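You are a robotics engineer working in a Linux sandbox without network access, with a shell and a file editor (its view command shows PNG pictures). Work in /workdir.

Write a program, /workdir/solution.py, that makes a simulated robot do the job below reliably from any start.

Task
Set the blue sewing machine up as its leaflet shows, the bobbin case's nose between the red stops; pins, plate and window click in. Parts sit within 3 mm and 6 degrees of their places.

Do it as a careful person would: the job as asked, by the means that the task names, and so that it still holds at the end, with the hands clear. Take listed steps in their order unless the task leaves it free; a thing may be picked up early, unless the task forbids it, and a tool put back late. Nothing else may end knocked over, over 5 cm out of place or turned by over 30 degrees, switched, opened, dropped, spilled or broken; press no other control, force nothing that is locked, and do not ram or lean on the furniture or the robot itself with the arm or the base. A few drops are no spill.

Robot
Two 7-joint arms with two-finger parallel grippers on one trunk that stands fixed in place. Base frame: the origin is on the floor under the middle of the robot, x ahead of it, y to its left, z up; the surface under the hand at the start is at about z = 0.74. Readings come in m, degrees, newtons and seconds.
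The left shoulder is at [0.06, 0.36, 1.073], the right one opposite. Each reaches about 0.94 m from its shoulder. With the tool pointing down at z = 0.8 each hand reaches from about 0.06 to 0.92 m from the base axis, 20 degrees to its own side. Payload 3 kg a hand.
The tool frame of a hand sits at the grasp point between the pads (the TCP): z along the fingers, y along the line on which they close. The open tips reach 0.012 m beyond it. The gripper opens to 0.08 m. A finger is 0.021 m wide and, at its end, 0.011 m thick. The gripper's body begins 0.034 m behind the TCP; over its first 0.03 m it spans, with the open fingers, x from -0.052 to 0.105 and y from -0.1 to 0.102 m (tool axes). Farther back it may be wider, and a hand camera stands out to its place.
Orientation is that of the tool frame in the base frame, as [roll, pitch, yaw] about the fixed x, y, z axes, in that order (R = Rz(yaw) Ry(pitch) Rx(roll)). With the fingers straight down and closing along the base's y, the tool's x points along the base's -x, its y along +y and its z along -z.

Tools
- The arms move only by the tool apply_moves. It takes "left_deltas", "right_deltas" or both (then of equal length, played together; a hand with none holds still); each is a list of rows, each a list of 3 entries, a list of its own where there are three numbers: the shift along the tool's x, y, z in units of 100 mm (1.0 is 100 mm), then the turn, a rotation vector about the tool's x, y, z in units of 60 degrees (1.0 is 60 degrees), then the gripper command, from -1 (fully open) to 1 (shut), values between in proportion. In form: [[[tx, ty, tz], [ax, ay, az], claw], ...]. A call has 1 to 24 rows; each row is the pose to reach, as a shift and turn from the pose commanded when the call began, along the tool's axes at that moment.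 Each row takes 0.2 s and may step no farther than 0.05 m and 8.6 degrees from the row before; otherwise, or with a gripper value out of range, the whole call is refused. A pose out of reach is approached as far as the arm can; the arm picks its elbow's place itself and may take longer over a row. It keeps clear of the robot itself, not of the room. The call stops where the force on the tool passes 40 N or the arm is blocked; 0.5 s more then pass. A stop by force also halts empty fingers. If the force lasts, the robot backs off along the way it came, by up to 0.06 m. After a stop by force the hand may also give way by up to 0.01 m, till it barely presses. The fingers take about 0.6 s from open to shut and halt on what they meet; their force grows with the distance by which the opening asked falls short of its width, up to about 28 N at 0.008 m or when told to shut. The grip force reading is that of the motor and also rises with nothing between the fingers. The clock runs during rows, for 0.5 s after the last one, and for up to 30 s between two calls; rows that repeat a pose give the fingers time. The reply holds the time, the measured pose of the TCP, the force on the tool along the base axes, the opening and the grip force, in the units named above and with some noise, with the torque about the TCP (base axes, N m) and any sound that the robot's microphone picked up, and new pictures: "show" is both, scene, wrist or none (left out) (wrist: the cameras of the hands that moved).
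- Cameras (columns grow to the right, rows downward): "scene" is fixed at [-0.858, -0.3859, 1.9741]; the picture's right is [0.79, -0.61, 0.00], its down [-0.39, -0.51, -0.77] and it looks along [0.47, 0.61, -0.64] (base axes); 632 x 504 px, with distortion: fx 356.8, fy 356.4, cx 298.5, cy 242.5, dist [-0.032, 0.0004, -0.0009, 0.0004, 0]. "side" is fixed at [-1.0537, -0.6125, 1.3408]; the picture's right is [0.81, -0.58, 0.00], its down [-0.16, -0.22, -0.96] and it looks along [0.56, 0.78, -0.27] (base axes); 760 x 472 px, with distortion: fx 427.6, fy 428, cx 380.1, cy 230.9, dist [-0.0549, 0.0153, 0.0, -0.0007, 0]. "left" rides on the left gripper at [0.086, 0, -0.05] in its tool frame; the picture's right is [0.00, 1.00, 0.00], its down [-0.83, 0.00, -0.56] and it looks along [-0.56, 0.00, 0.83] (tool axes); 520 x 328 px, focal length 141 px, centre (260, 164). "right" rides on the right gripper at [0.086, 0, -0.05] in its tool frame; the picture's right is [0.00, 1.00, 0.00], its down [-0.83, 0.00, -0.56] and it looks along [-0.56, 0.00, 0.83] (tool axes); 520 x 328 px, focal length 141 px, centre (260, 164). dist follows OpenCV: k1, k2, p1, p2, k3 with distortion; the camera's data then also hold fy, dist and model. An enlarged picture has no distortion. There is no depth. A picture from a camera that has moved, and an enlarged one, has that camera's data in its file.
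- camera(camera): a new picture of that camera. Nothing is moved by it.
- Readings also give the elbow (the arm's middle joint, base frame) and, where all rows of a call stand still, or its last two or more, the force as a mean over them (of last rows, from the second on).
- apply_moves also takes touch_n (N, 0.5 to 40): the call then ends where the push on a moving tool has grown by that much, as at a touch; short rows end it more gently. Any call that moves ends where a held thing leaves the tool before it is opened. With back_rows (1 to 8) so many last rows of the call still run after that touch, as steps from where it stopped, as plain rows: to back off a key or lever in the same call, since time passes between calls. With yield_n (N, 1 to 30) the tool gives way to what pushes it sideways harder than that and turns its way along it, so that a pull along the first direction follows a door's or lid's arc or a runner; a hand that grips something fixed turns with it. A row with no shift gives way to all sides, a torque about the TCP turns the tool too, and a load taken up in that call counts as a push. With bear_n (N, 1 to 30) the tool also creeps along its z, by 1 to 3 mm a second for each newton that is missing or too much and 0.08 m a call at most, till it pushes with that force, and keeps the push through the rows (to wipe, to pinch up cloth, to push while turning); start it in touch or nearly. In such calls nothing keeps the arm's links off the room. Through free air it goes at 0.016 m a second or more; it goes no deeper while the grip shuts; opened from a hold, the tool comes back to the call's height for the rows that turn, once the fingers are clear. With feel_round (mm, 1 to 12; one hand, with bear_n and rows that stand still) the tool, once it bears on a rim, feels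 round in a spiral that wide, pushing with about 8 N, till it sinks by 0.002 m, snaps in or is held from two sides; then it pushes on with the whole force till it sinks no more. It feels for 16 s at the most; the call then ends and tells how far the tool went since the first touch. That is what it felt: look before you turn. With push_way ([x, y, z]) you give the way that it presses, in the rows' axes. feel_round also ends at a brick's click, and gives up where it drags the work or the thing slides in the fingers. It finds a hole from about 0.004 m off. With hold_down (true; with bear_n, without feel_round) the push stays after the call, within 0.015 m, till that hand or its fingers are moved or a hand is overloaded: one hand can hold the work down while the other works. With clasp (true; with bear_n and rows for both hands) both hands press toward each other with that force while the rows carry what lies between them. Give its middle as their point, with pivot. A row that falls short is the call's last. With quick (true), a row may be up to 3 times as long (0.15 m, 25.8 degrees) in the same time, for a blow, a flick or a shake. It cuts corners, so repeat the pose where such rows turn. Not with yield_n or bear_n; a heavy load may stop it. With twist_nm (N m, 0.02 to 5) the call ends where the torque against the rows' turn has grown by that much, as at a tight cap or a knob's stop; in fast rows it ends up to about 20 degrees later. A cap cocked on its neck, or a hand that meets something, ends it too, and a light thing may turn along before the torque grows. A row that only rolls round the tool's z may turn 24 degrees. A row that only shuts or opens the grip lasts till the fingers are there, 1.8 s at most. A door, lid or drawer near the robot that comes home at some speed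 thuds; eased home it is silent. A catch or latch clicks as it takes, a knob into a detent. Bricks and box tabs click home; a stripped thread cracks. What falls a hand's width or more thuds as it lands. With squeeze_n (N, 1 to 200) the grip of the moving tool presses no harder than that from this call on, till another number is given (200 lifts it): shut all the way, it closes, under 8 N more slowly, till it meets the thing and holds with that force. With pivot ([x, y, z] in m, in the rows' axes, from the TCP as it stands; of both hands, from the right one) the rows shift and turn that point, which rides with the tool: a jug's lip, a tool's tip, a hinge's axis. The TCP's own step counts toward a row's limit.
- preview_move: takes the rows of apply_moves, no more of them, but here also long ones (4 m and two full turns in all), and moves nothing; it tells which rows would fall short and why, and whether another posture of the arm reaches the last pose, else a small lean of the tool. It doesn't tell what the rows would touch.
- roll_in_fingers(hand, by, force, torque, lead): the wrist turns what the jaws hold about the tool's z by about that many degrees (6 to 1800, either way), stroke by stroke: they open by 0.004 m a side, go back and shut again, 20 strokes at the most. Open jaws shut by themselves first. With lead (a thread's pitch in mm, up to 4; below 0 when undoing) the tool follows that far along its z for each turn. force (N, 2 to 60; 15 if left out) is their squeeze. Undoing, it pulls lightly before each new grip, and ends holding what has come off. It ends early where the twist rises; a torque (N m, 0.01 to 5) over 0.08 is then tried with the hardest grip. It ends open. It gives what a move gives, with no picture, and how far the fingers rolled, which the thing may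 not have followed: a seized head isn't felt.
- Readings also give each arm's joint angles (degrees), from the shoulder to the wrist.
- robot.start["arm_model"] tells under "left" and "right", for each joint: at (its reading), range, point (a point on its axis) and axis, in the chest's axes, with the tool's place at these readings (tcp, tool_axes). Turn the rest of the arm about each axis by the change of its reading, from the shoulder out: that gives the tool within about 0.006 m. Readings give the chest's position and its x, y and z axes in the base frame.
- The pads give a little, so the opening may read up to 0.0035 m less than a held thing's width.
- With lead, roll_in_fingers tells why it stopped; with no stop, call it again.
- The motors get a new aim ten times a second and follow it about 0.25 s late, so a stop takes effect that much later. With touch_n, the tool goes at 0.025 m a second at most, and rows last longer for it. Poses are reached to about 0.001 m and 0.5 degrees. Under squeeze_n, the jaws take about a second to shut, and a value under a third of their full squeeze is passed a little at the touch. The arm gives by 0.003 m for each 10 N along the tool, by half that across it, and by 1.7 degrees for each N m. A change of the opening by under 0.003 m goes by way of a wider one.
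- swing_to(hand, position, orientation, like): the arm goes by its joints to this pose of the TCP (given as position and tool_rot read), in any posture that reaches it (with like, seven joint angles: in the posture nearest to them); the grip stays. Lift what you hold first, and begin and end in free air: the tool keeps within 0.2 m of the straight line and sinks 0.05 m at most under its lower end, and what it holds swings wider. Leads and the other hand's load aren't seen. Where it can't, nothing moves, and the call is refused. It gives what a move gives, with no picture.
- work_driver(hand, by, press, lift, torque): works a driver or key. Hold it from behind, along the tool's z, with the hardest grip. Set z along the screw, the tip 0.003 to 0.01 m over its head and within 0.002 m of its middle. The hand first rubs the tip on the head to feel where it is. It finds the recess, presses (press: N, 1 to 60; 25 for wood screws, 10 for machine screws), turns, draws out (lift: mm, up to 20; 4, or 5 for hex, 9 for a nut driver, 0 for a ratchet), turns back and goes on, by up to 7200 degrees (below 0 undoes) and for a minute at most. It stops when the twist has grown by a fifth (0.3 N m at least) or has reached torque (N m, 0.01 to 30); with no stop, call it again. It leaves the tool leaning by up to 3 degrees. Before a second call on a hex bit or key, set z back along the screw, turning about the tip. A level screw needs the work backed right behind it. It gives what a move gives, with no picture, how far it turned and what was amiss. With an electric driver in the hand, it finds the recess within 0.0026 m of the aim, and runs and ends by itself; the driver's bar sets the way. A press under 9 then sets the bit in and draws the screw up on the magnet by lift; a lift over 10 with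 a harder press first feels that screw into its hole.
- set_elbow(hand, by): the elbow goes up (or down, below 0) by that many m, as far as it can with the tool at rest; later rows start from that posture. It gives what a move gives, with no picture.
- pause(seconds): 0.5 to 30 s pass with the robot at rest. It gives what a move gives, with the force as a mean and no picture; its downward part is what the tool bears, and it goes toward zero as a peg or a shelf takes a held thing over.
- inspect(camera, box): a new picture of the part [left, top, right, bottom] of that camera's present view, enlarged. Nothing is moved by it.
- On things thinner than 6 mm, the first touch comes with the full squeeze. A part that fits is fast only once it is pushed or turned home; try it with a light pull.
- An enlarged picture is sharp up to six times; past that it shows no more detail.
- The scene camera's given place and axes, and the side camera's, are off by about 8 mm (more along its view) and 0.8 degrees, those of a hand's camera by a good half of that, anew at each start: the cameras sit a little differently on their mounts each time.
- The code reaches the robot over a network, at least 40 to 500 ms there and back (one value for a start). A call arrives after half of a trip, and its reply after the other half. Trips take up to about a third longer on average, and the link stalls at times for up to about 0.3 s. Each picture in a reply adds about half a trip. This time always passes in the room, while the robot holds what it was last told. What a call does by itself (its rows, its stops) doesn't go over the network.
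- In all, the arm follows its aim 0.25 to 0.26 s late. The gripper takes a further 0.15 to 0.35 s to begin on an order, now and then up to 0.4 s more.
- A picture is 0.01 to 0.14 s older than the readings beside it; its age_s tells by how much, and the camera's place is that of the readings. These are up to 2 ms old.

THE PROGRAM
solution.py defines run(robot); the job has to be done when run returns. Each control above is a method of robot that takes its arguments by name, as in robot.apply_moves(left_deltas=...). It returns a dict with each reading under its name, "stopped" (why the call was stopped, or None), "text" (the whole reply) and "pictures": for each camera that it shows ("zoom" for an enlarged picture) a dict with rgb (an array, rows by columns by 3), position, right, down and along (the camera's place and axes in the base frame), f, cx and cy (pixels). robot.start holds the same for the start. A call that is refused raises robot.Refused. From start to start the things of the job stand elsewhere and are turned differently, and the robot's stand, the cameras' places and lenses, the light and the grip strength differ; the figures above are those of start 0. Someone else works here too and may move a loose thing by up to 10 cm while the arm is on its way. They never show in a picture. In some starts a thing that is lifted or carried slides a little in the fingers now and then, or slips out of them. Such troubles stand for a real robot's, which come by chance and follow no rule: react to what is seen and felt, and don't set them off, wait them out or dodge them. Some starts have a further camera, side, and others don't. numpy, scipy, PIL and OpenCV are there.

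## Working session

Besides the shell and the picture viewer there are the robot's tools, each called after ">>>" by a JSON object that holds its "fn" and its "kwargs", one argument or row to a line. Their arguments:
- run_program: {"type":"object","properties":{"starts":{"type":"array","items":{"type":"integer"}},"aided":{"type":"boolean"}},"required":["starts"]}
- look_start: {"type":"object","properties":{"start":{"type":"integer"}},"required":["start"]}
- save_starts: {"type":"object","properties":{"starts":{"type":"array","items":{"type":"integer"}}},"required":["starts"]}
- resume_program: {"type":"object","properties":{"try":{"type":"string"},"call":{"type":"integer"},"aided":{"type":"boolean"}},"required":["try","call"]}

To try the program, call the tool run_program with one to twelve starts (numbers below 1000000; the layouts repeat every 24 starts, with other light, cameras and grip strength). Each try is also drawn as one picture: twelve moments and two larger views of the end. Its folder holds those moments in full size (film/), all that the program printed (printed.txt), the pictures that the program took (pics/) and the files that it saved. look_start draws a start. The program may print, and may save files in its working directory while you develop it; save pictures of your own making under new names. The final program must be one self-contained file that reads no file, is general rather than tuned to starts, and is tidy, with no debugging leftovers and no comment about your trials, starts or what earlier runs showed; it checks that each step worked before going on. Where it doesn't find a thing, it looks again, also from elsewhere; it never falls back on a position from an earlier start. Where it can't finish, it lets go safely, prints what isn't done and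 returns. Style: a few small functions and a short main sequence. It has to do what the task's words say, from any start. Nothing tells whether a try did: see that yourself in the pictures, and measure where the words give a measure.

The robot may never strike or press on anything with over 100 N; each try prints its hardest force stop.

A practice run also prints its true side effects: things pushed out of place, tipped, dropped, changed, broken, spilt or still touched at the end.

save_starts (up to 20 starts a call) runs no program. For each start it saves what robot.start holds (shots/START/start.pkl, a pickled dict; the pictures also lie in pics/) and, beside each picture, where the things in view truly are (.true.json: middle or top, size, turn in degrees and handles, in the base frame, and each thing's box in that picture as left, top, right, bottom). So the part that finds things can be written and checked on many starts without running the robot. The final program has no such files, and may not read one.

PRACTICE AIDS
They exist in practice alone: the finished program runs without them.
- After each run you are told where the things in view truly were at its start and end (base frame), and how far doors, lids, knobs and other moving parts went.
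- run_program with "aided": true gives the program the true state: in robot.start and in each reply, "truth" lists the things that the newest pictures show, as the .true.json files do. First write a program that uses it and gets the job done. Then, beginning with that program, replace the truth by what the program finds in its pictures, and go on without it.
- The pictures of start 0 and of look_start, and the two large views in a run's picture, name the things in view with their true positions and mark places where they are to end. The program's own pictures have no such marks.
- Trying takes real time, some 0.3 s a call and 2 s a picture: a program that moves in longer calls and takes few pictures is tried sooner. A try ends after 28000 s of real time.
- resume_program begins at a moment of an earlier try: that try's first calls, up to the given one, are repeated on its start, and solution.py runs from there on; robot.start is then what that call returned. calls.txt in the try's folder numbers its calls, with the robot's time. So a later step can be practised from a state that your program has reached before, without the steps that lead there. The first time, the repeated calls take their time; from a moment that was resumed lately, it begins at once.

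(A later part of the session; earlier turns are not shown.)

```bash
cd /workdir && ls && wc -l src/*.py && cat src/a_geo.py src/b_shapes.py src/c_vision.py
```

```text
__pycache__
a0.txt
a1.txt
build.sh
cal0.py
cal1.py
ck
d1.py
d2.py
d3.py
dbg.py
devlog.py
dr.sh
drop.py
e1.py
e2.py
e3.py
e4.py
e5.py
e6.py
e7.py
ed.py
f.out
fake.out
fake.py
layouts.pkl
lg.sh
lib0.py
m1.py
m2.py
m3.py
m4.py
m5.py
mL0.npy
mR0.npy
main.py
mounts010.pkl
ov.py
peek.py
pics
probe.py
reg.py
runs
sheet.py
shots
show.py
sim.py
sm.sh
solution.py
src
src_037
src_044
src_047
start0
t1.py
t10.py
t11.py
t12.py
t13.py
t14.pkl
t14.py
t15.py
t16.py
t17.py
t18.py
t19.py
t2.py
t20.py
t21.py
t22.py
t23.py
t24.py
t25.py
t26.py
t27.py
t28.py
t29.py
t3.py
t30.py
t31.py
t32.py
t33.py
t4.py
t40.py
t41.py
t42.py
t43.py
t44.py
t45.py
t46.py
t47.py
t48.py
t49.py
t5.py
t50.py
t51.py
t52.py
t53.py
t54.py
t55.py
t56.py
t57.py
t58.py
t59.py
t6.py
t60.py
t61.py
t62.py
t63.py
t64.py
t65.py
t66.py
t67.py
t68.py
t69.py
t7.py
t70.py
t71.py
t72.py
t8.py
t9.py
tab.py
v
vis0.py
  123 src/a_geo.py
  195 src/b_shapes.py
  219 src/c_vision.py
  234 src/d_arm.py
  240 src/e_find.py
  418 src/f_handle.py
  103 src/g_steps.py
   83 src/h_main.py
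 1615 total
"""Sets the blue sewing machine up as its leaflet shows.

Lengths are in mm and angles in degrees; poses are 4 x 4 matrices in the base frame.
The left hand fits the parts of the bed, the right hand those of the top. Everything is found by
matching the outlines of the things' shapes to pictures from the hand cameras.
"""
from dataclasses import dataclass, field, replace
from functools import cache, cached_property
from itertools import chain, groupby, islice, product

import cv2
import numpy as np
from numpy.linalg import inv, norm
from scipy.ndimage import map_coordinates
from scipy.optimize import differential_evolution, least_squares
from scipy.spatial.transform import Rotation


class Trouble(Exception):
    """A step did not work."""


# ---------------------------------------------------------------- poses and solids

def turn(vector):
    return cv2.Rodrigues(np.radians(np.array(vector, float)))[0]


def frame(xyz=(0, 0, 0), yaw=0, pitch=0, roll=0):
    pose = np.eye(4)
    pose[:3, :3] = turn((0, 0, yaw)) @ turn((0, pitch, 0)) @ turn((roll, 0, 0))
    pose[:3, 3] = xyz
    return pose


def turn_vector(pose):
    return Rotation.from_matrix(pose[:3, :3]).as_rotvec(degrees=True)


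def tool(xyz, yaw=0, tilt=0):
    """Pose of a hand whose fingers point down, tipped forward by tilt and then turned by yaw."""
    return frame(xyz, yaw, -tilt) @ np.diag([-1.0, 1.0, -1.0, 1.0])


def moved(pose, shift, spin=(0, 0, 0)):
    """The pose shifted along, and turned on the spot about, the base axes."""
    result = np.eye(4)
    result[:3, :3], result[:3, 3] = turn(spin) @ pose[:3, :3], pose[:3, 3] + shift
    return result


def raised(pose, height):
    return moved(pose, (0, 0, height))


def at(pose, points):
    return np.asarray(points, float) @ pose[:3, :3].T + pose[:3, 3]


def heading(pose):
    return np.degrees(np.arctan2(pose[1, 0], pose[0, 0]))


def azimuth(vector):
    return np.degrees(np.arctan2(vector[1], vector[0]))


def is_lying(pose):
    return abs(pose[2, 2]) < 0.5


def unit(vectors):
    return vectors / (norm(vectors, axis=-1, keepdims=True) + 1e-9)


def box(x0, x1, y0, y1, z0, z1):
    """A solid is its middle, its half sizes and whether it is round."""
    return (x0 + x1) / 2, (y0 + y1) / 2, (z0 + z1) / 2, (x1 - x0) / 2, (y1 - y0) / 2, (z1 - z0) / 2, 0


def cylinder(r, z0, z1, x=0, y=0):
    return x, y, (z0 + z1) / 2, r, r, (z1 - z0) / 2, 1


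def distance(solids, points):
    """Signed distance of each point from the nearest of the solids."""
    nearest = np.full(points.shape[:-1], np.inf)
    for *middle, a, b, c, is_round in solids:
        x, y, z = np.moveaxis(abs(points - middle), -1, 0)
        gaps = np.array([np.hypot(x, y) - a, z - c] if is_round else [x - a, y - b, z - c])
        nearest = np.minimum(nearest, norm(np.maximum(gaps, 0), axis=0) + np.minimum(gaps.max(0), 0))
    return nearest


def skin(solids, spacing=13):
    """Points spread over the surfaces of the solids."""
    points = [np.empty((0, 3))]
    for *middle, a, b, c, is_round in solids:
        grid = np.array(list(product(*(np.linspace(-1, 1, int(2 * h / spacing) + 2) for h in (a, b, c)))))
        grid = grid[abs(grid).max(1) == 1]
        if is_round:
            grid[:, :2] = unit(grid[:, :2]) * abs(grid[:, :2]).max(1, keepdims=True)
        points.append(middle + grid * (a, b, c))
    return np.vstack(points)


def ring(r, z, x=0, y=0, count=40):
    """An edge is rows of a point and the edge's direction there."""
    angle = np.arange(count) * 2 * np.pi / count
    cos, sin, zero = np.cos(angle), np.sin(angle), np.zeros(count)
    return np.c_[x + r * cos, y + r * sin, z + zero, -sin, cos, zero]


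def line(start, end, count=12):
    way = np.subtract(end, start)
    return np.c_[start + np.linspace(0.12, 0.88, count)[:, None] * way, np.tile(unit(way), (count, 1))]


def rim(x0, x1, y0, y1, z, count=12):
    corners = [(x0, y0, z), (x1, y0, z), (x1, y1, z), (x0, y1, z)]
    return np.vstack([line(corners[i - 1], corners[i], count) for i in range(4)])


# ---------------------------------------------------------------- the things' shapes

@dataclass(eq=False)
class Shape:
    """A thing in its own axes, with the origin under its middle."""
    solids: list
    edges: list = field(default_factory=list)     # edges that show from above
    colours: list = field(default_factory=list)   # (colour, points that have it)
    flanks: list = field(default_factory=list)    # round walls: (radius, height, radius, height)
    period: int = 0                               # the turn after which it looks the same; 0 if round
    level: float = 0                              # how high above the table it is laid out
    pointer: object = None                        # rates a turn by a picture, where the outline tells it poorly
    lying: tuple = ()                             # fallen over: its axis' height at the foot, its slope, its colour

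    @property
    def height(self):
        return max(solid[2] + solid[5] for solid in self.solids)

    @property
    def radius(self):
        return max(max(abs(x) + a, abs(y) + b) for x, y, _, a, b, _, _ in self.solids)

    @cached_property
    def points(self):
        return skin(self.solids)

    @property
    def postures(self):
        """The ways it can rest on a level surface, as poses."""
        fallen = self.lying and [frame((-self.height / 2, 0, self.lying[0]), pitch=90 + self.lying[1])]
        return [np.eye(4), *fallen]

    def middle(self, pose):
        return at(pose, (0, 0, self.height / 2))

    def sole(self, pose):
        """The point of the surface under it."""
        return np.r_[self.middle(pose)[:2], pose[2, 3] - (self.lying[0] if is_lying(pose) else 0)]

    def turned(self, pose, yaw):
        """The pose turned about the vertical through the middle."""
        return frame(self.middle(pose), yaw) @ frame(-self.middle(pose)) @ pose

    def colours_at(self, pose):
        axis = line((0, 0, 0), (0, 0, self.height), 8)[:, :3]
        return [(self.lying[2], axis)] if self.lying and is_lying(pose) else self.colours

    @cached_property
    def slender_points(self):
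        """Points on the parts that could pass between the points of another shape."""
        return skin([solid for solid in self.solids if max(solid[3:5]) < 8], 6)


def dots(r, z, x=0, y=0):
    return ring(r, z, x, y, 8)[:, :3]


def bobbin_shape(filling):
    return Shape([cylinder(10.2, 0, 11.7)],
                 [ring(10.15, 11.6), ring(10.15, 0.3), ring(8.6, 11.6, count=20), ring(4.8, 11.6, count=12),
                  ring(3, 11.5, count=12)],
                 [("grey", dots(9.5, 11.7)), (filling, ring(6.8, 11.2, count=17)[:, :3])], lying=(10.2, 0, filling))


def red_nose(view, pose):
    """How well the red mark on the bobbin case's nose lies along the pose's x axis."""
    r, g, _ = view.patch(pose, np.arange(18, 25), np.arange(-2.4, 2.5, 0.2), 11.5)
    return (r - g).mean()


def rib_lines(view, pose):
    """How sharply the faint edges of the window's rib run along the pose's y axis."""
    return (np.diff(view.patch(pose, np.arange(-8, 8, 0.4), np.arange(-9, 10), 6).mean(2)) ** 2).sum()


TABLE, TRAY_LEVEL = 740, 13
TABLE_EDGE = -200     # from the machine's middle
HOOK = Shape([cylinder(21, 0, 11)], [ring(20.95, 10.7), ring(15.3, 10.4), ring(20.8, 0.2)],
             [("grey", dots(18, 11)), ("grey", dots(5, 3))], [(21, 3, 21, 10)])
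CASE = Shape([cylinder(15, 0, 11.5), box(14, 26, -3, 3, 7, 11.5)],
             [ring(14.93, 11.5)[2:-1], ring(10.85, 11.5), ring(14.8, 0.3)],
             [("dark", dots(13, 11.5)), ("red", dots(1, 11.5, 21))], [(15, 3, 15, 11)], 360, pointer=red_nose)
WOUND_BOBBIN, BARE_BOBBIN = bobbin_shape("teal"), bobbin_shape("grey")
PLATE = Shape([box(-26.5, 26.5, -41, 41, 0, 5)],
              [ring(17.66, 4.9), ring(13.85, 2.4), rim(-26.5, 26.5, -41, 41, 4.8)],
              [("grey", dots(22, 5)), ("grey", dots(5, 5, 0, 32)), ("grey", dots(5, 5, 0, -32))],
              period=180, level=TRAY_LEVEL)
WINDOW = Shape([cylinder(17, 0, 2.5), box(-3, 3, -11, 11, 0, 10)],
               [ring(16.93, 2.4), ring(16.93, 0.2)], [("blue", dots(13, 2.5))],
               period=180, level=TRAY_LEVEL, pointer=rib_lines)
ATTACHMENT = Shape([box(-21, 21, -78, 78, 0, 52)], [rim(-21.15, 21.15, -77.9, 77.9, 52, 20)],
                   [("blue", rim(-15, 15, -70, 70, 52, 4)[:, :3])], period=180)
PIN = Shape([cylinder(4.5, 0, 17.3), cylinder(2.85, 0, 94)],
            [ring(4.3, 17.4, count=24), ring(4.1, 0.7, count=24), ring(1.8, 94.4, count=16)],
            [("grey", dots(0.5, 93))], [(2.85, 15, 2.85, 98), (4.5, 0, 4.5, 17)], lying=(4.9, 1.3, "grey"))
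FELT = Shape([cylinder(23, 0, 4)], [ring(22.98, 3.8), ring(22.98, 1), ring(3.72, 3.8, count=24)],
             [("red", dots(19, 4)), ("red", dots(8, 4))], level=TRAY_LEVEL)
SPOOL = Shape([cylinder(14.5, 53.4, 56.2), cylinder(13.4, 0, 56), cylinder(14.5, 0.6, 3)],
              [ring(14.53, 56.2), ring(3.44, 56.2, count=20), ring(14.53, 53.4), ring(14.53, 0.6)],
              [("light", dots(9, 56.2))], [(13.4, 5, 13.4, 50)], lying=(14.5, 0, "yellow"))
CONE = Shape([cylinder(12.5, 0, 95.6), cylinder(14.3, 0, 85), cylinder(17, 0, 44), cylinder(20, 0, 4)],
             [ring(12.5, 95.6), ring(8.34, 95.6), ring(20, 0)], [("yellow", dots(10.4, 95.6))],
             [(19.4, 8, 14.7, 80)], lying=(20.1, 4, "teal"))
HOLDER = Shape([cylinder(16.6, 0, 3.5), cylinder(7.5, 0, 13)],
               [ring(16.65, 3.5), ring(7.52, 13, count=24), ring(3.84, 13, count=12)],
               [("dark", dots(14, 3.5)), ("dark", dots(5.5, 13))])
TRAY = Shape([box(-35, 35, -160, 160, 0, 8)])
PIN_BLOCK = Shape([box(-22, 22, -50, 50, 0, 22)],
                  [rim(-22, 22, -49.5, 49.5, 21.5), ring(5, 22, 0, 27.5, 12), ring(5, 22, 0, -27.5, 12)],
                  [("wood", rim(-17, 17, -45, 45, 22, 4)[:, :3])], period=180)

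# The machine's x axis points to its back and its y axis to its needle end.
WELL, PEGS, WINDER = (-18, 105), (-72.5, 75.3), (39.2, -128)
LEFT_HOLE, RIGHT_HOLE = (52, 20), (52, -60)
BASE_TOP, WELL_FLOOR, LEDGE, BED_TOP, MACHINE_TOP = 18.3, 47.4, 67.3, 72, 240
MACHINE_SOLIDS = [
    box(-97, 97, -166, 166, 0, BASE_TOP), box(-97, 97, -166, -9, 0, BED_TOP),              # base
    box(-50, -45, -9, 160, 0, BED_TOP), box(9, 75, -9, 160, 0, BED_TOP),                   # bed around the well
    box(-50, 9, -9, 63.4, 0, BED_TOP), box(-50, 9, 146.6, 160, 0, BED_TOP),
    box(-50, 9, 60, 67, 0, LEDGE), box(-50, 9, 143, 150, 0, LEDGE),
    box(15, 85, -162, -45, 0, 230), box(15, 85, 78, 163, 125, 230),                        # pillar, head
    box(14, 86, -165, 167, 190, MACHINE_TOP), box(16, 50, 94, 114, 70, 125),               # arm, needle
    box(-12, 15, -140, -84, 107, 163), box(10, 90, -190, -160, 145, 225),                  # dial, handwheel
    box(4, 15, 102, 108, 195, 215), cylinder(6, 230, 254, 45, 105),                        # thread guides
    cylinder(3, 230, 258, *WINDER), cylinder(5, 230, 253, 38, -147)]                       # winder, its stop
MACHINE = Shape(MACHINE_SOLIDS,
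                [rim(14, 86, -165, 167, MACHINE_TOP - 1, 16), rim(-45, 9, 63.4, 146.6, BED_TOP, 6),
                 line((-50, -9, BED_TOP), (-50, 160, BED_TOP)), line((-50, -9, BED_TOP), (15, -9, BED_TOP), 6),
                 line((-97, -166, BED_TOP), (-97, -9, BED_TOP)), line((-97, -9, BASE_TOP), (-97, 166, BASE_TOP))],
                [("blue", rim(-85, -30, -150, -25, BED_TOP, 4)[:, :3]), ("dark", dots(12, BED_TOP, *WELL)),
                 ("blue", line((-85, 0, BASE_TOP), (-85, 160, BASE_TOP))[:, :3]),
                 ("light", rim(-40, 0, 5, 50, BED_TOP, 3)[:, :3])], period=360)
MACHINE_HOLES = Shape(MACHINE_SOLIDS, [ring(4.79, MACHINE_TOP, *LEFT_HOLE), ring(4.79, MACHINE_TOP, *RIGHT_HOLE)],
                      period=360)
UNKNOWN = Shape([box(-200, 280, 170, 650, 0, 102)])     # where parts may stand before they have been seen
LEAFLET = Shape([box(280, 380, 210, 590, 0, 270)])

# The hand in the tool's axes: its body with the camera, and the body's bulges as their middles and radii.
BODY = [box(-32, 32, -103, 101, -110, -34), box(-52.5, -33, -19, 19, -85, -44), box(72, 108, -20, 20, -88, -52)]
BULGES = np.array([(0, 54, -79, 54.5), (0, 26, -97, 55), (0, -3, -115, 56), (0, -24, -113, 55), (0, -53, -84, 53),
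                   (0, 0, -165, 46)])


def fingers(opening):
    """Points on the two tapering fingers."""
    return np.array([(x, side * (opening / 2 + share * min(26, 18.3 - 0.32 * z)), z) for x, side, share, z
                     in product((-10.5, 0, 10.5), (-1, 1), (0, 0.5, 1), (12, 7, 2, -4, -14, -24, -34))])


@dataclass
class Hold:
    """How a thing is held. A way to do so is a yaw, a tilt and an offset of the hand."""
    width: float
    height: float                 # of the fingers' lowest corner above the thing's bottom
    tilts: tuple                  # the best first; below 0 the camera is on the upper side
    yaws: tuple = tuple(range(0, 360, 15))
    offsets: tuple = ((0, 0, 0),)     # of the tips: beyond and beside the thing's middle, and above that height
    gap: float = 5                # between each open finger and the thing
    edge: float = 6               # how far toward the tips' lower edge a tilted hand holds it
    roll: float = 0               # how far the line on which the fingers close is from level
    rise: float = 50              # from how high the hand comes straight down

    def grip(self, yaw, tilt, offset=(0, 0, 0)):
        """The thing's pose in the tool's axes."""
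        edge = self.edge * np.clip(tilt / 24, -1, 1)
        height = self.height + (10.5 - abs(edge)) * abs(np.sin(np.radians(tilt)))
        place = (offset[0] if tilt >= 0 else -offset[0], offset[1], offset[2] + height)
        return inv(frame(yaw=yaw) @ frame(place, roll=self.roll) @ tool(0, 0, tilt) @ frame((-edge, 0, -12)))

    def slanted(self, top, yaws, tilt, roll):
        """A hold near the thing's top: one finger tip is on its wall, the other pad on its upper edge."""
        sin, cos = abs(np.sin(np.radians(roll))), np.cos(np.radians(roll))
        depth = (min(top - self.height, 14 if self.width < 10 else 8) + self.width * sin) / cos
        width = self.width * cos + depth * sin
        shift = 4 * (tilt / 90) ** 2, np.sign(roll) * (width * cos - self.width) / 2, 0
        return replace(self, width=width, height=top - depth + width * sin / 2, tilts=(tilt,), yaws=yaws, roll=roll,
                       offsets=(tuple(np.add(self.offsets[0], shift)),), rise=depth + 14)


@dataclass(eq=False)
class Thing:
    name: str
    shape: Shape
    pose: np.ndarray = None       # None while its place is not known
    seat: np.ndarray = None       # the pose in which it is to end
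    misses: int = 0               # how often the fingers failed to get it

    @property
    def middle(self):
        return self.shape.middle(self.pose)

    def distance(self, points):
        return distance(self.shape.solids, at(inv(self.pose), points))


# ---------------------------------------------------------------- vision

CAMERA = frame((86, 0, -50), 90, 0, -34.25)     # in the tool's axes


class View:
    """A picture from a hand at that pose. mount is the camera's shift and turn from its stated place."""

    def __init__(self, picture, hand, mount):
        self.hand = hand
        self.focal, self.middle = picture["f"], np.array([picture["cx"], picture["cy"]]) - 0.5
        self.rgb = cv2.GaussianBlur(picture["rgb"].astype(np.float32), (0, 0), 0.8)
        self.size = np.array(self.rgb.shape[1::-1])
        self.remount(mount)

    def remount(self, mount):
        self.pose = self.hand @ CAMERA @ moved(np.eye(4), mount[:3], mount[3:])
        self.eye = self.pose[:3, 3]

    def project(self, points):
        seen = (points - self.eye) @ self.pose[:3, :3]
        return self.middle + self.focal * seen[..., :2] / np.maximum(seen[..., 2:], 1)

    def scale(self, point):
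        """Pixels per mm at a point."""
        return self.focal / max((point - self.eye) @ self.pose[:3, 2], 20)

    def inside(self, pixels):
        return ((pixels > 2) & (pixels < self.size - 3)).all(-1)

    def read(self, image, points, shifts):
        """The image's value at each of the points after each of the shifts; zero outside the picture."""
        start, shifts = np.float32((points - self.eye) @ self.pose[:3, :3]), np.float32(shifts @ self.pose[:3, :3])
        zoom = self.focal / np.maximum(start[:, 2] + shifts[:, 2:], 1)
        column, row = (np.clip((start[:, k] + shifts[:, k, None]) * zoom + float(self.middle[k] + 1.5),
                               0, int(self.size[k] + 1)).astype(np.int32) for k in (0, 1))
        return np.pad(image, 1)[row, column]

    def patch(self, pose, xs, ys, z):
        """The logarithms of red, green and blue on a level grid in the pose's axes."""
        pixels = self.project(at(pose, [[(x, y, z) for y in ys] for x in xs]))
        return self.shades(pixels)

    def shades(self, pixels):
        rows_columns = [pixels[..., 1], pixels[..., 0]]
        return np.log([12 + map_coordinates(self.rgb[..., k], rows_columns, order=1, mode="nearest") for k in range(3)])

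    def normals(self, points, directions):
        along = unit(self.project(points + 0.1 * directions) - self.project(points))
        return along[..., ::-1] * (1, -1)

    @cached_property
    def colours(self):
        """Masks of the pixels of each colour, taking the greyest part of the picture for white balance."""
        logs = np.log(self.rgb + 6)
        sample = logs[::4, ::4].reshape(-1, 3)
        grey = sample[(np.ptp(sample, axis=1) < 0.25) & (sample[:, 1] > 3.7)]
        r, g, b = np.moveaxis(logs - (np.median(grey, 0) if len(grey) > 50 else 4.7), -1, 0)
        plain = (abs(r - g) < 0.2) & (abs(b - g) < 0.2)
        return {"red": r - g > 0.6, "teal": g - r > 0.2, "yellow": g - b > 0.6, "blue": b - r > 0.17,
                "wood": (r - g > 0.15) & (r - g < 0.6) & (g - b > 0.2), "dark": (g < -0.35) & (r - g < 0.4),
                "grey": plain & (g > -0.75), "light": plain & (g > -0.25)}

    def grain(self, blur):
        """Direction of the edges as a complex image of doubled angles, near 1 in size on any clear edge."""
        logs = cv2.GaussianBlur(np.log(self.rgb + 12), (0, 0), 0.6 * blur)
        slope = ((cv2.Sobel(logs, -1, 1, 0) + 1j * cv2.Sobel(logs, -1, 0, 1)) ** 2).sum(2)
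        return slope / (abs(slope) + 12 * np.median(abs(slope)) + 1e-6)

    def edges_near(self, points, directions, reach):
        """The strongest edge within reach of each point: its pixel, its normal and whether there is one."""
        pixels, normals = self.project(points), self.normals(points, directions)
        span = max(2.0, reach * self.scale(points.mean(0)))
        steps = np.arange(-span - 1, span + 1.01, 0.5)
        across = pixels[:, None] + steps[:, None] * normals[:, None]
        strip = across + np.multiply.outer((-1.5, 0, 1.5), normals[:, None, ::-1] * (1, -1))
        shades = self.shades(strip).mean(1)
        slope = norm(shades[..., 2:] - shades[..., :-2], axis=0)
        peak = np.clip(slope.argmax(1), 1, slope.shape[1] - 2)
        before, top, after = (slope[np.arange(len(points)), peak + k] for k in (-1, 0, 1))
        offset = steps[peak + 1] + 0.25 * np.clip((before - after) / (before - 2 * top + after - 1e-9), -2, 2)
        found = (top > 0.03) & (top >= before) & (top >= after) & self.inside(pixels)
        return pixels + offset[:, None] * normals, normals, found


def unhidden(points, eye, things):
    """Which of the points no thing hides from the eye."""
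    rays = points[:, None] + np.geomspace(1.5, 200, 30)[:, None] * unit(eye - points)[:, None]
    rays = np.where((norm(rays - points[:, None], axis=2) < norm(eye - points, axis=1)[:, None])[..., None], rays, eye)
    return np.all([thing.distance(rays).min(1) > -0.4 for thing in things], axis=0)


def outline(view, shape, pose, others=()):
    """The edges of a shape at that pose that the view shows, in the shape's own axes."""
    x, y, z = at(inv(pose), view.eye)
    edges = list(shape.edges)
    for (r0, z0, r1, z1), side in product(shape.flanks, (-1, 1)):
        angle = np.arctan2(y, x) + side * np.arccos(min(1, r0 / np.hypot(x, y)))
        out = np.array([np.cos(angle), np.sin(angle)])
        length = (z1 - z0) * max(0, np.hypot(x, y) - r0) / norm((x, y, z - (z0 + z1) / 2))
        edges.append(line((*r0 * out, z0), (*r1 * out, z1), int(min(length / 1.2, 30))))
    edges = np.vstack(edges)
    return edges[unhidden(at(pose, edges[:, :3]), view.eye, [Thing("", shape, pose), *others])]


def search(view, shape, centre, spans, yaws=(0,), step=1.5, count=3, others=(), axes=np.eye(4)):
    """The best few poses for the shape on a grid of shifts (spans, along the axes) and turns from centre."""
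    grid = np.stack(np.meshgrid(*(np.arange(-(s // step), s // step + 1) * step for s in spans)), -1)
    grid = grid.reshape(-1, 3) @ axes[:3, :3].T
    grain = view.grain(max(1.0, 0.6 * step * view.scale(centre[:3, 3])))
    masks = [(view.colours[name], points) for name, points in shape.colours_at(centre)]
    found = np.empty((0, 5))
    for yaw in yaws:
        pose, shifts, tint = shape.turned(centre, yaw), grid, np.ones(len(grid))
        for mask, points in masks:
            tint = tint * np.minimum(1, 3 * view.read(mask, at(pose, points), shifts).mean(1))
            shifts, tint = shifts[tint > 0.5], tint[tint > 0.5]
        if len(shifts):
            pose, shifts = moved(pose, np.median(shifts, 0)), shifts - np.median(shifts, 0)
            edges = outline(view, shape, pose, others)
            for some, keep in ((edges[::5], 3000), (edges, 300)) if len(edges) else ():
                points = at(pose, some[:, :3])
                normals = view.normals(points, some[:, 3:] @ pose[:3, :3].T) @ (1, -1j)
                score = (view.read(grain, points, shifts) @ normals ** 2).real * tint / len(some)
                best = np.argsort(-score)[:keep]
                shifts, tint, score = shifts[best], tint[best], score[best]
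            if len(edges):
                found = np.r_[found, np.c_[score, shape.middle(pose) + shifts, np.full(len(score), yaw)]]
    poses = []
    while len(found) and len(poses) < count:
        _, *place, yaw = found[found[:, 0].argmax()]
        poses.append(moved(shape.turned(centre, yaw), place - shape.middle(centre)))
        found = found[norm(found[:, 1:4] - place, axis=1) > 4 * step]
    return poses


def match(view, shape, pose, reach, others=()):
    """Ties the shape's outline to the picture's edges. Gives the misfit in mm as a function of the pose."""
    edges = outline(view, shape, pose, others)
    edges = edges[view.inside(view.project(at(pose, edges[:, :3])))]
    if len(edges) < 10:
        return lambda trial: np.full(10, 9.0)
    points = at(pose, edges[:, :3])
    pixels, normals, found = view.edges_near(points, edges[:, 3:] @ pose[:3, :3].T, reach)
    scale = view.scale(points.mean(0))
    return lambda trial: np.where(found, ((view.project(at(trial, edges[:, :3])) - pixels) * normals).sum(1) / scale, 9)


def refine(views, shape, pose, slack, others=(), reaches=(1.5, 0.8, 0.6), axes=None):
    """Fits the pose to the views. slack: how far it may be off along and about the axes (0: held)."""
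    axes = frame(shape.middle(pose)) if axes is None else axes
    within = inv(axes) @ pose

    def varied(change):
        change = change * slack
        return axes @ moved(np.eye(4), change[:3], change[3:]) @ within

    change = np.zeros(6)
    for reach in reaches:
        misfits = [match(view, shape, varied(change), reach, others) for view in views]
        change = least_squares(lambda c: np.concatenate([m(varied(c)) for m in misfits] + [0.3 * c]), change,
                               loss="cauchy", f_scale=0.2, max_nfev=25).x
    return varied(change)


def pointed(view, shape, pose, span):
    """The pose turned by up to span, to where the shape's pointer shows."""
    for span, step in ((span, 3), (3, 0.5)):
        turns = [pose @ frame(yaw=yaw) for yaw in np.arange(-span, span, step)]
        pose = max(turns, key=lambda turned: shape.pointer(view, turned))
    return pose


def align(view, shape, pose, others=(), reaches=(1.5, 0.8, 0.6)):
    """Fits the place and turn of a thing that rests on something level."""
    has_turn = is_lying(pose) or shape.period > 0 and not shape.pointer
    pose = refine([view], shape, pose, (3, 3, 0, 0, 0, 5 * has_turn), others, reaches)
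    return pointed(view, shape, pose, shape.period / 2) if shape.pointer else pose


def agreement(view, shape, pose, others=()):
    """How well the picture's edges run along the shape's outline, from 0 to 1."""
    edges = outline(view, shape, pose, others)
    points = at(pose, edges[:, :3])
    normals = view.normals(points, edges[:, 3:] @ pose[:3, :3].T) @ (1, -1j)
    grain = view.grain(max(1.0, 0.4 * view.scale(pose[:3, 3])))
    count = max(len(edges), 0.45 * len(outline(view, shape, pose)), 15)
    return (view.read(grain, points, np.zeros((1, 3)))[0] @ normals ** 2).real / count


def rating(view, shape, pose, others):
    """The agreement, less a part of what a long straight edge would give a lying thing just as well."""
    along = pose[:3, 2] * shape.height if shape.height > 20 else np.cross(pose[:3, 2], (0, 0, 2 * shape.radius))
    beyond = [agreement(view, shape, moved(pose, way), others) for way in (along, -along) if is_lying(pose)]
    return agreement(view, shape, pose, others) - 0.6 * max([0, *beyond])


def fit_mount(views, shape, pose, span):
    """The camera mount and the shape's pose (known within span) that best explain all views, and how many do."""
    matches = []
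    for view in views:
        for guess in search(view, shape, pose, (span, span, 0), (-2, -1, 0, 1, 2) if shape.period else (0,), count=1):
            guess = refine([view], shape, guess, (9, 9, 9, 0, 0, 3))
            if agreement(view, shape, guess) > 0.65:
                matches.append((view, match(view, shape, guess, 0.6)))

    def misfit(x):
        for view in views:
            view.remount(x[:6])
        return np.concatenate([m(moved(pose, (*x[6:8], 0), (0, 0, x[8]))) for _, m in matches]
                              + [x[:6] / (8, 8, 8, 1, 1, 1)])

    x = np.zeros(9)
    for scale in (2, 0.2):
        x = least_squares(misfit, x, loss="cauchy", f_scale=scale).x
    print("  mount", len(matches), "of", len(views), np.median(abs(misfit(x))))
    return x[:6], moved(pose, (*x[6:8], 0), (0, 0, x[8])), len(matches)
```

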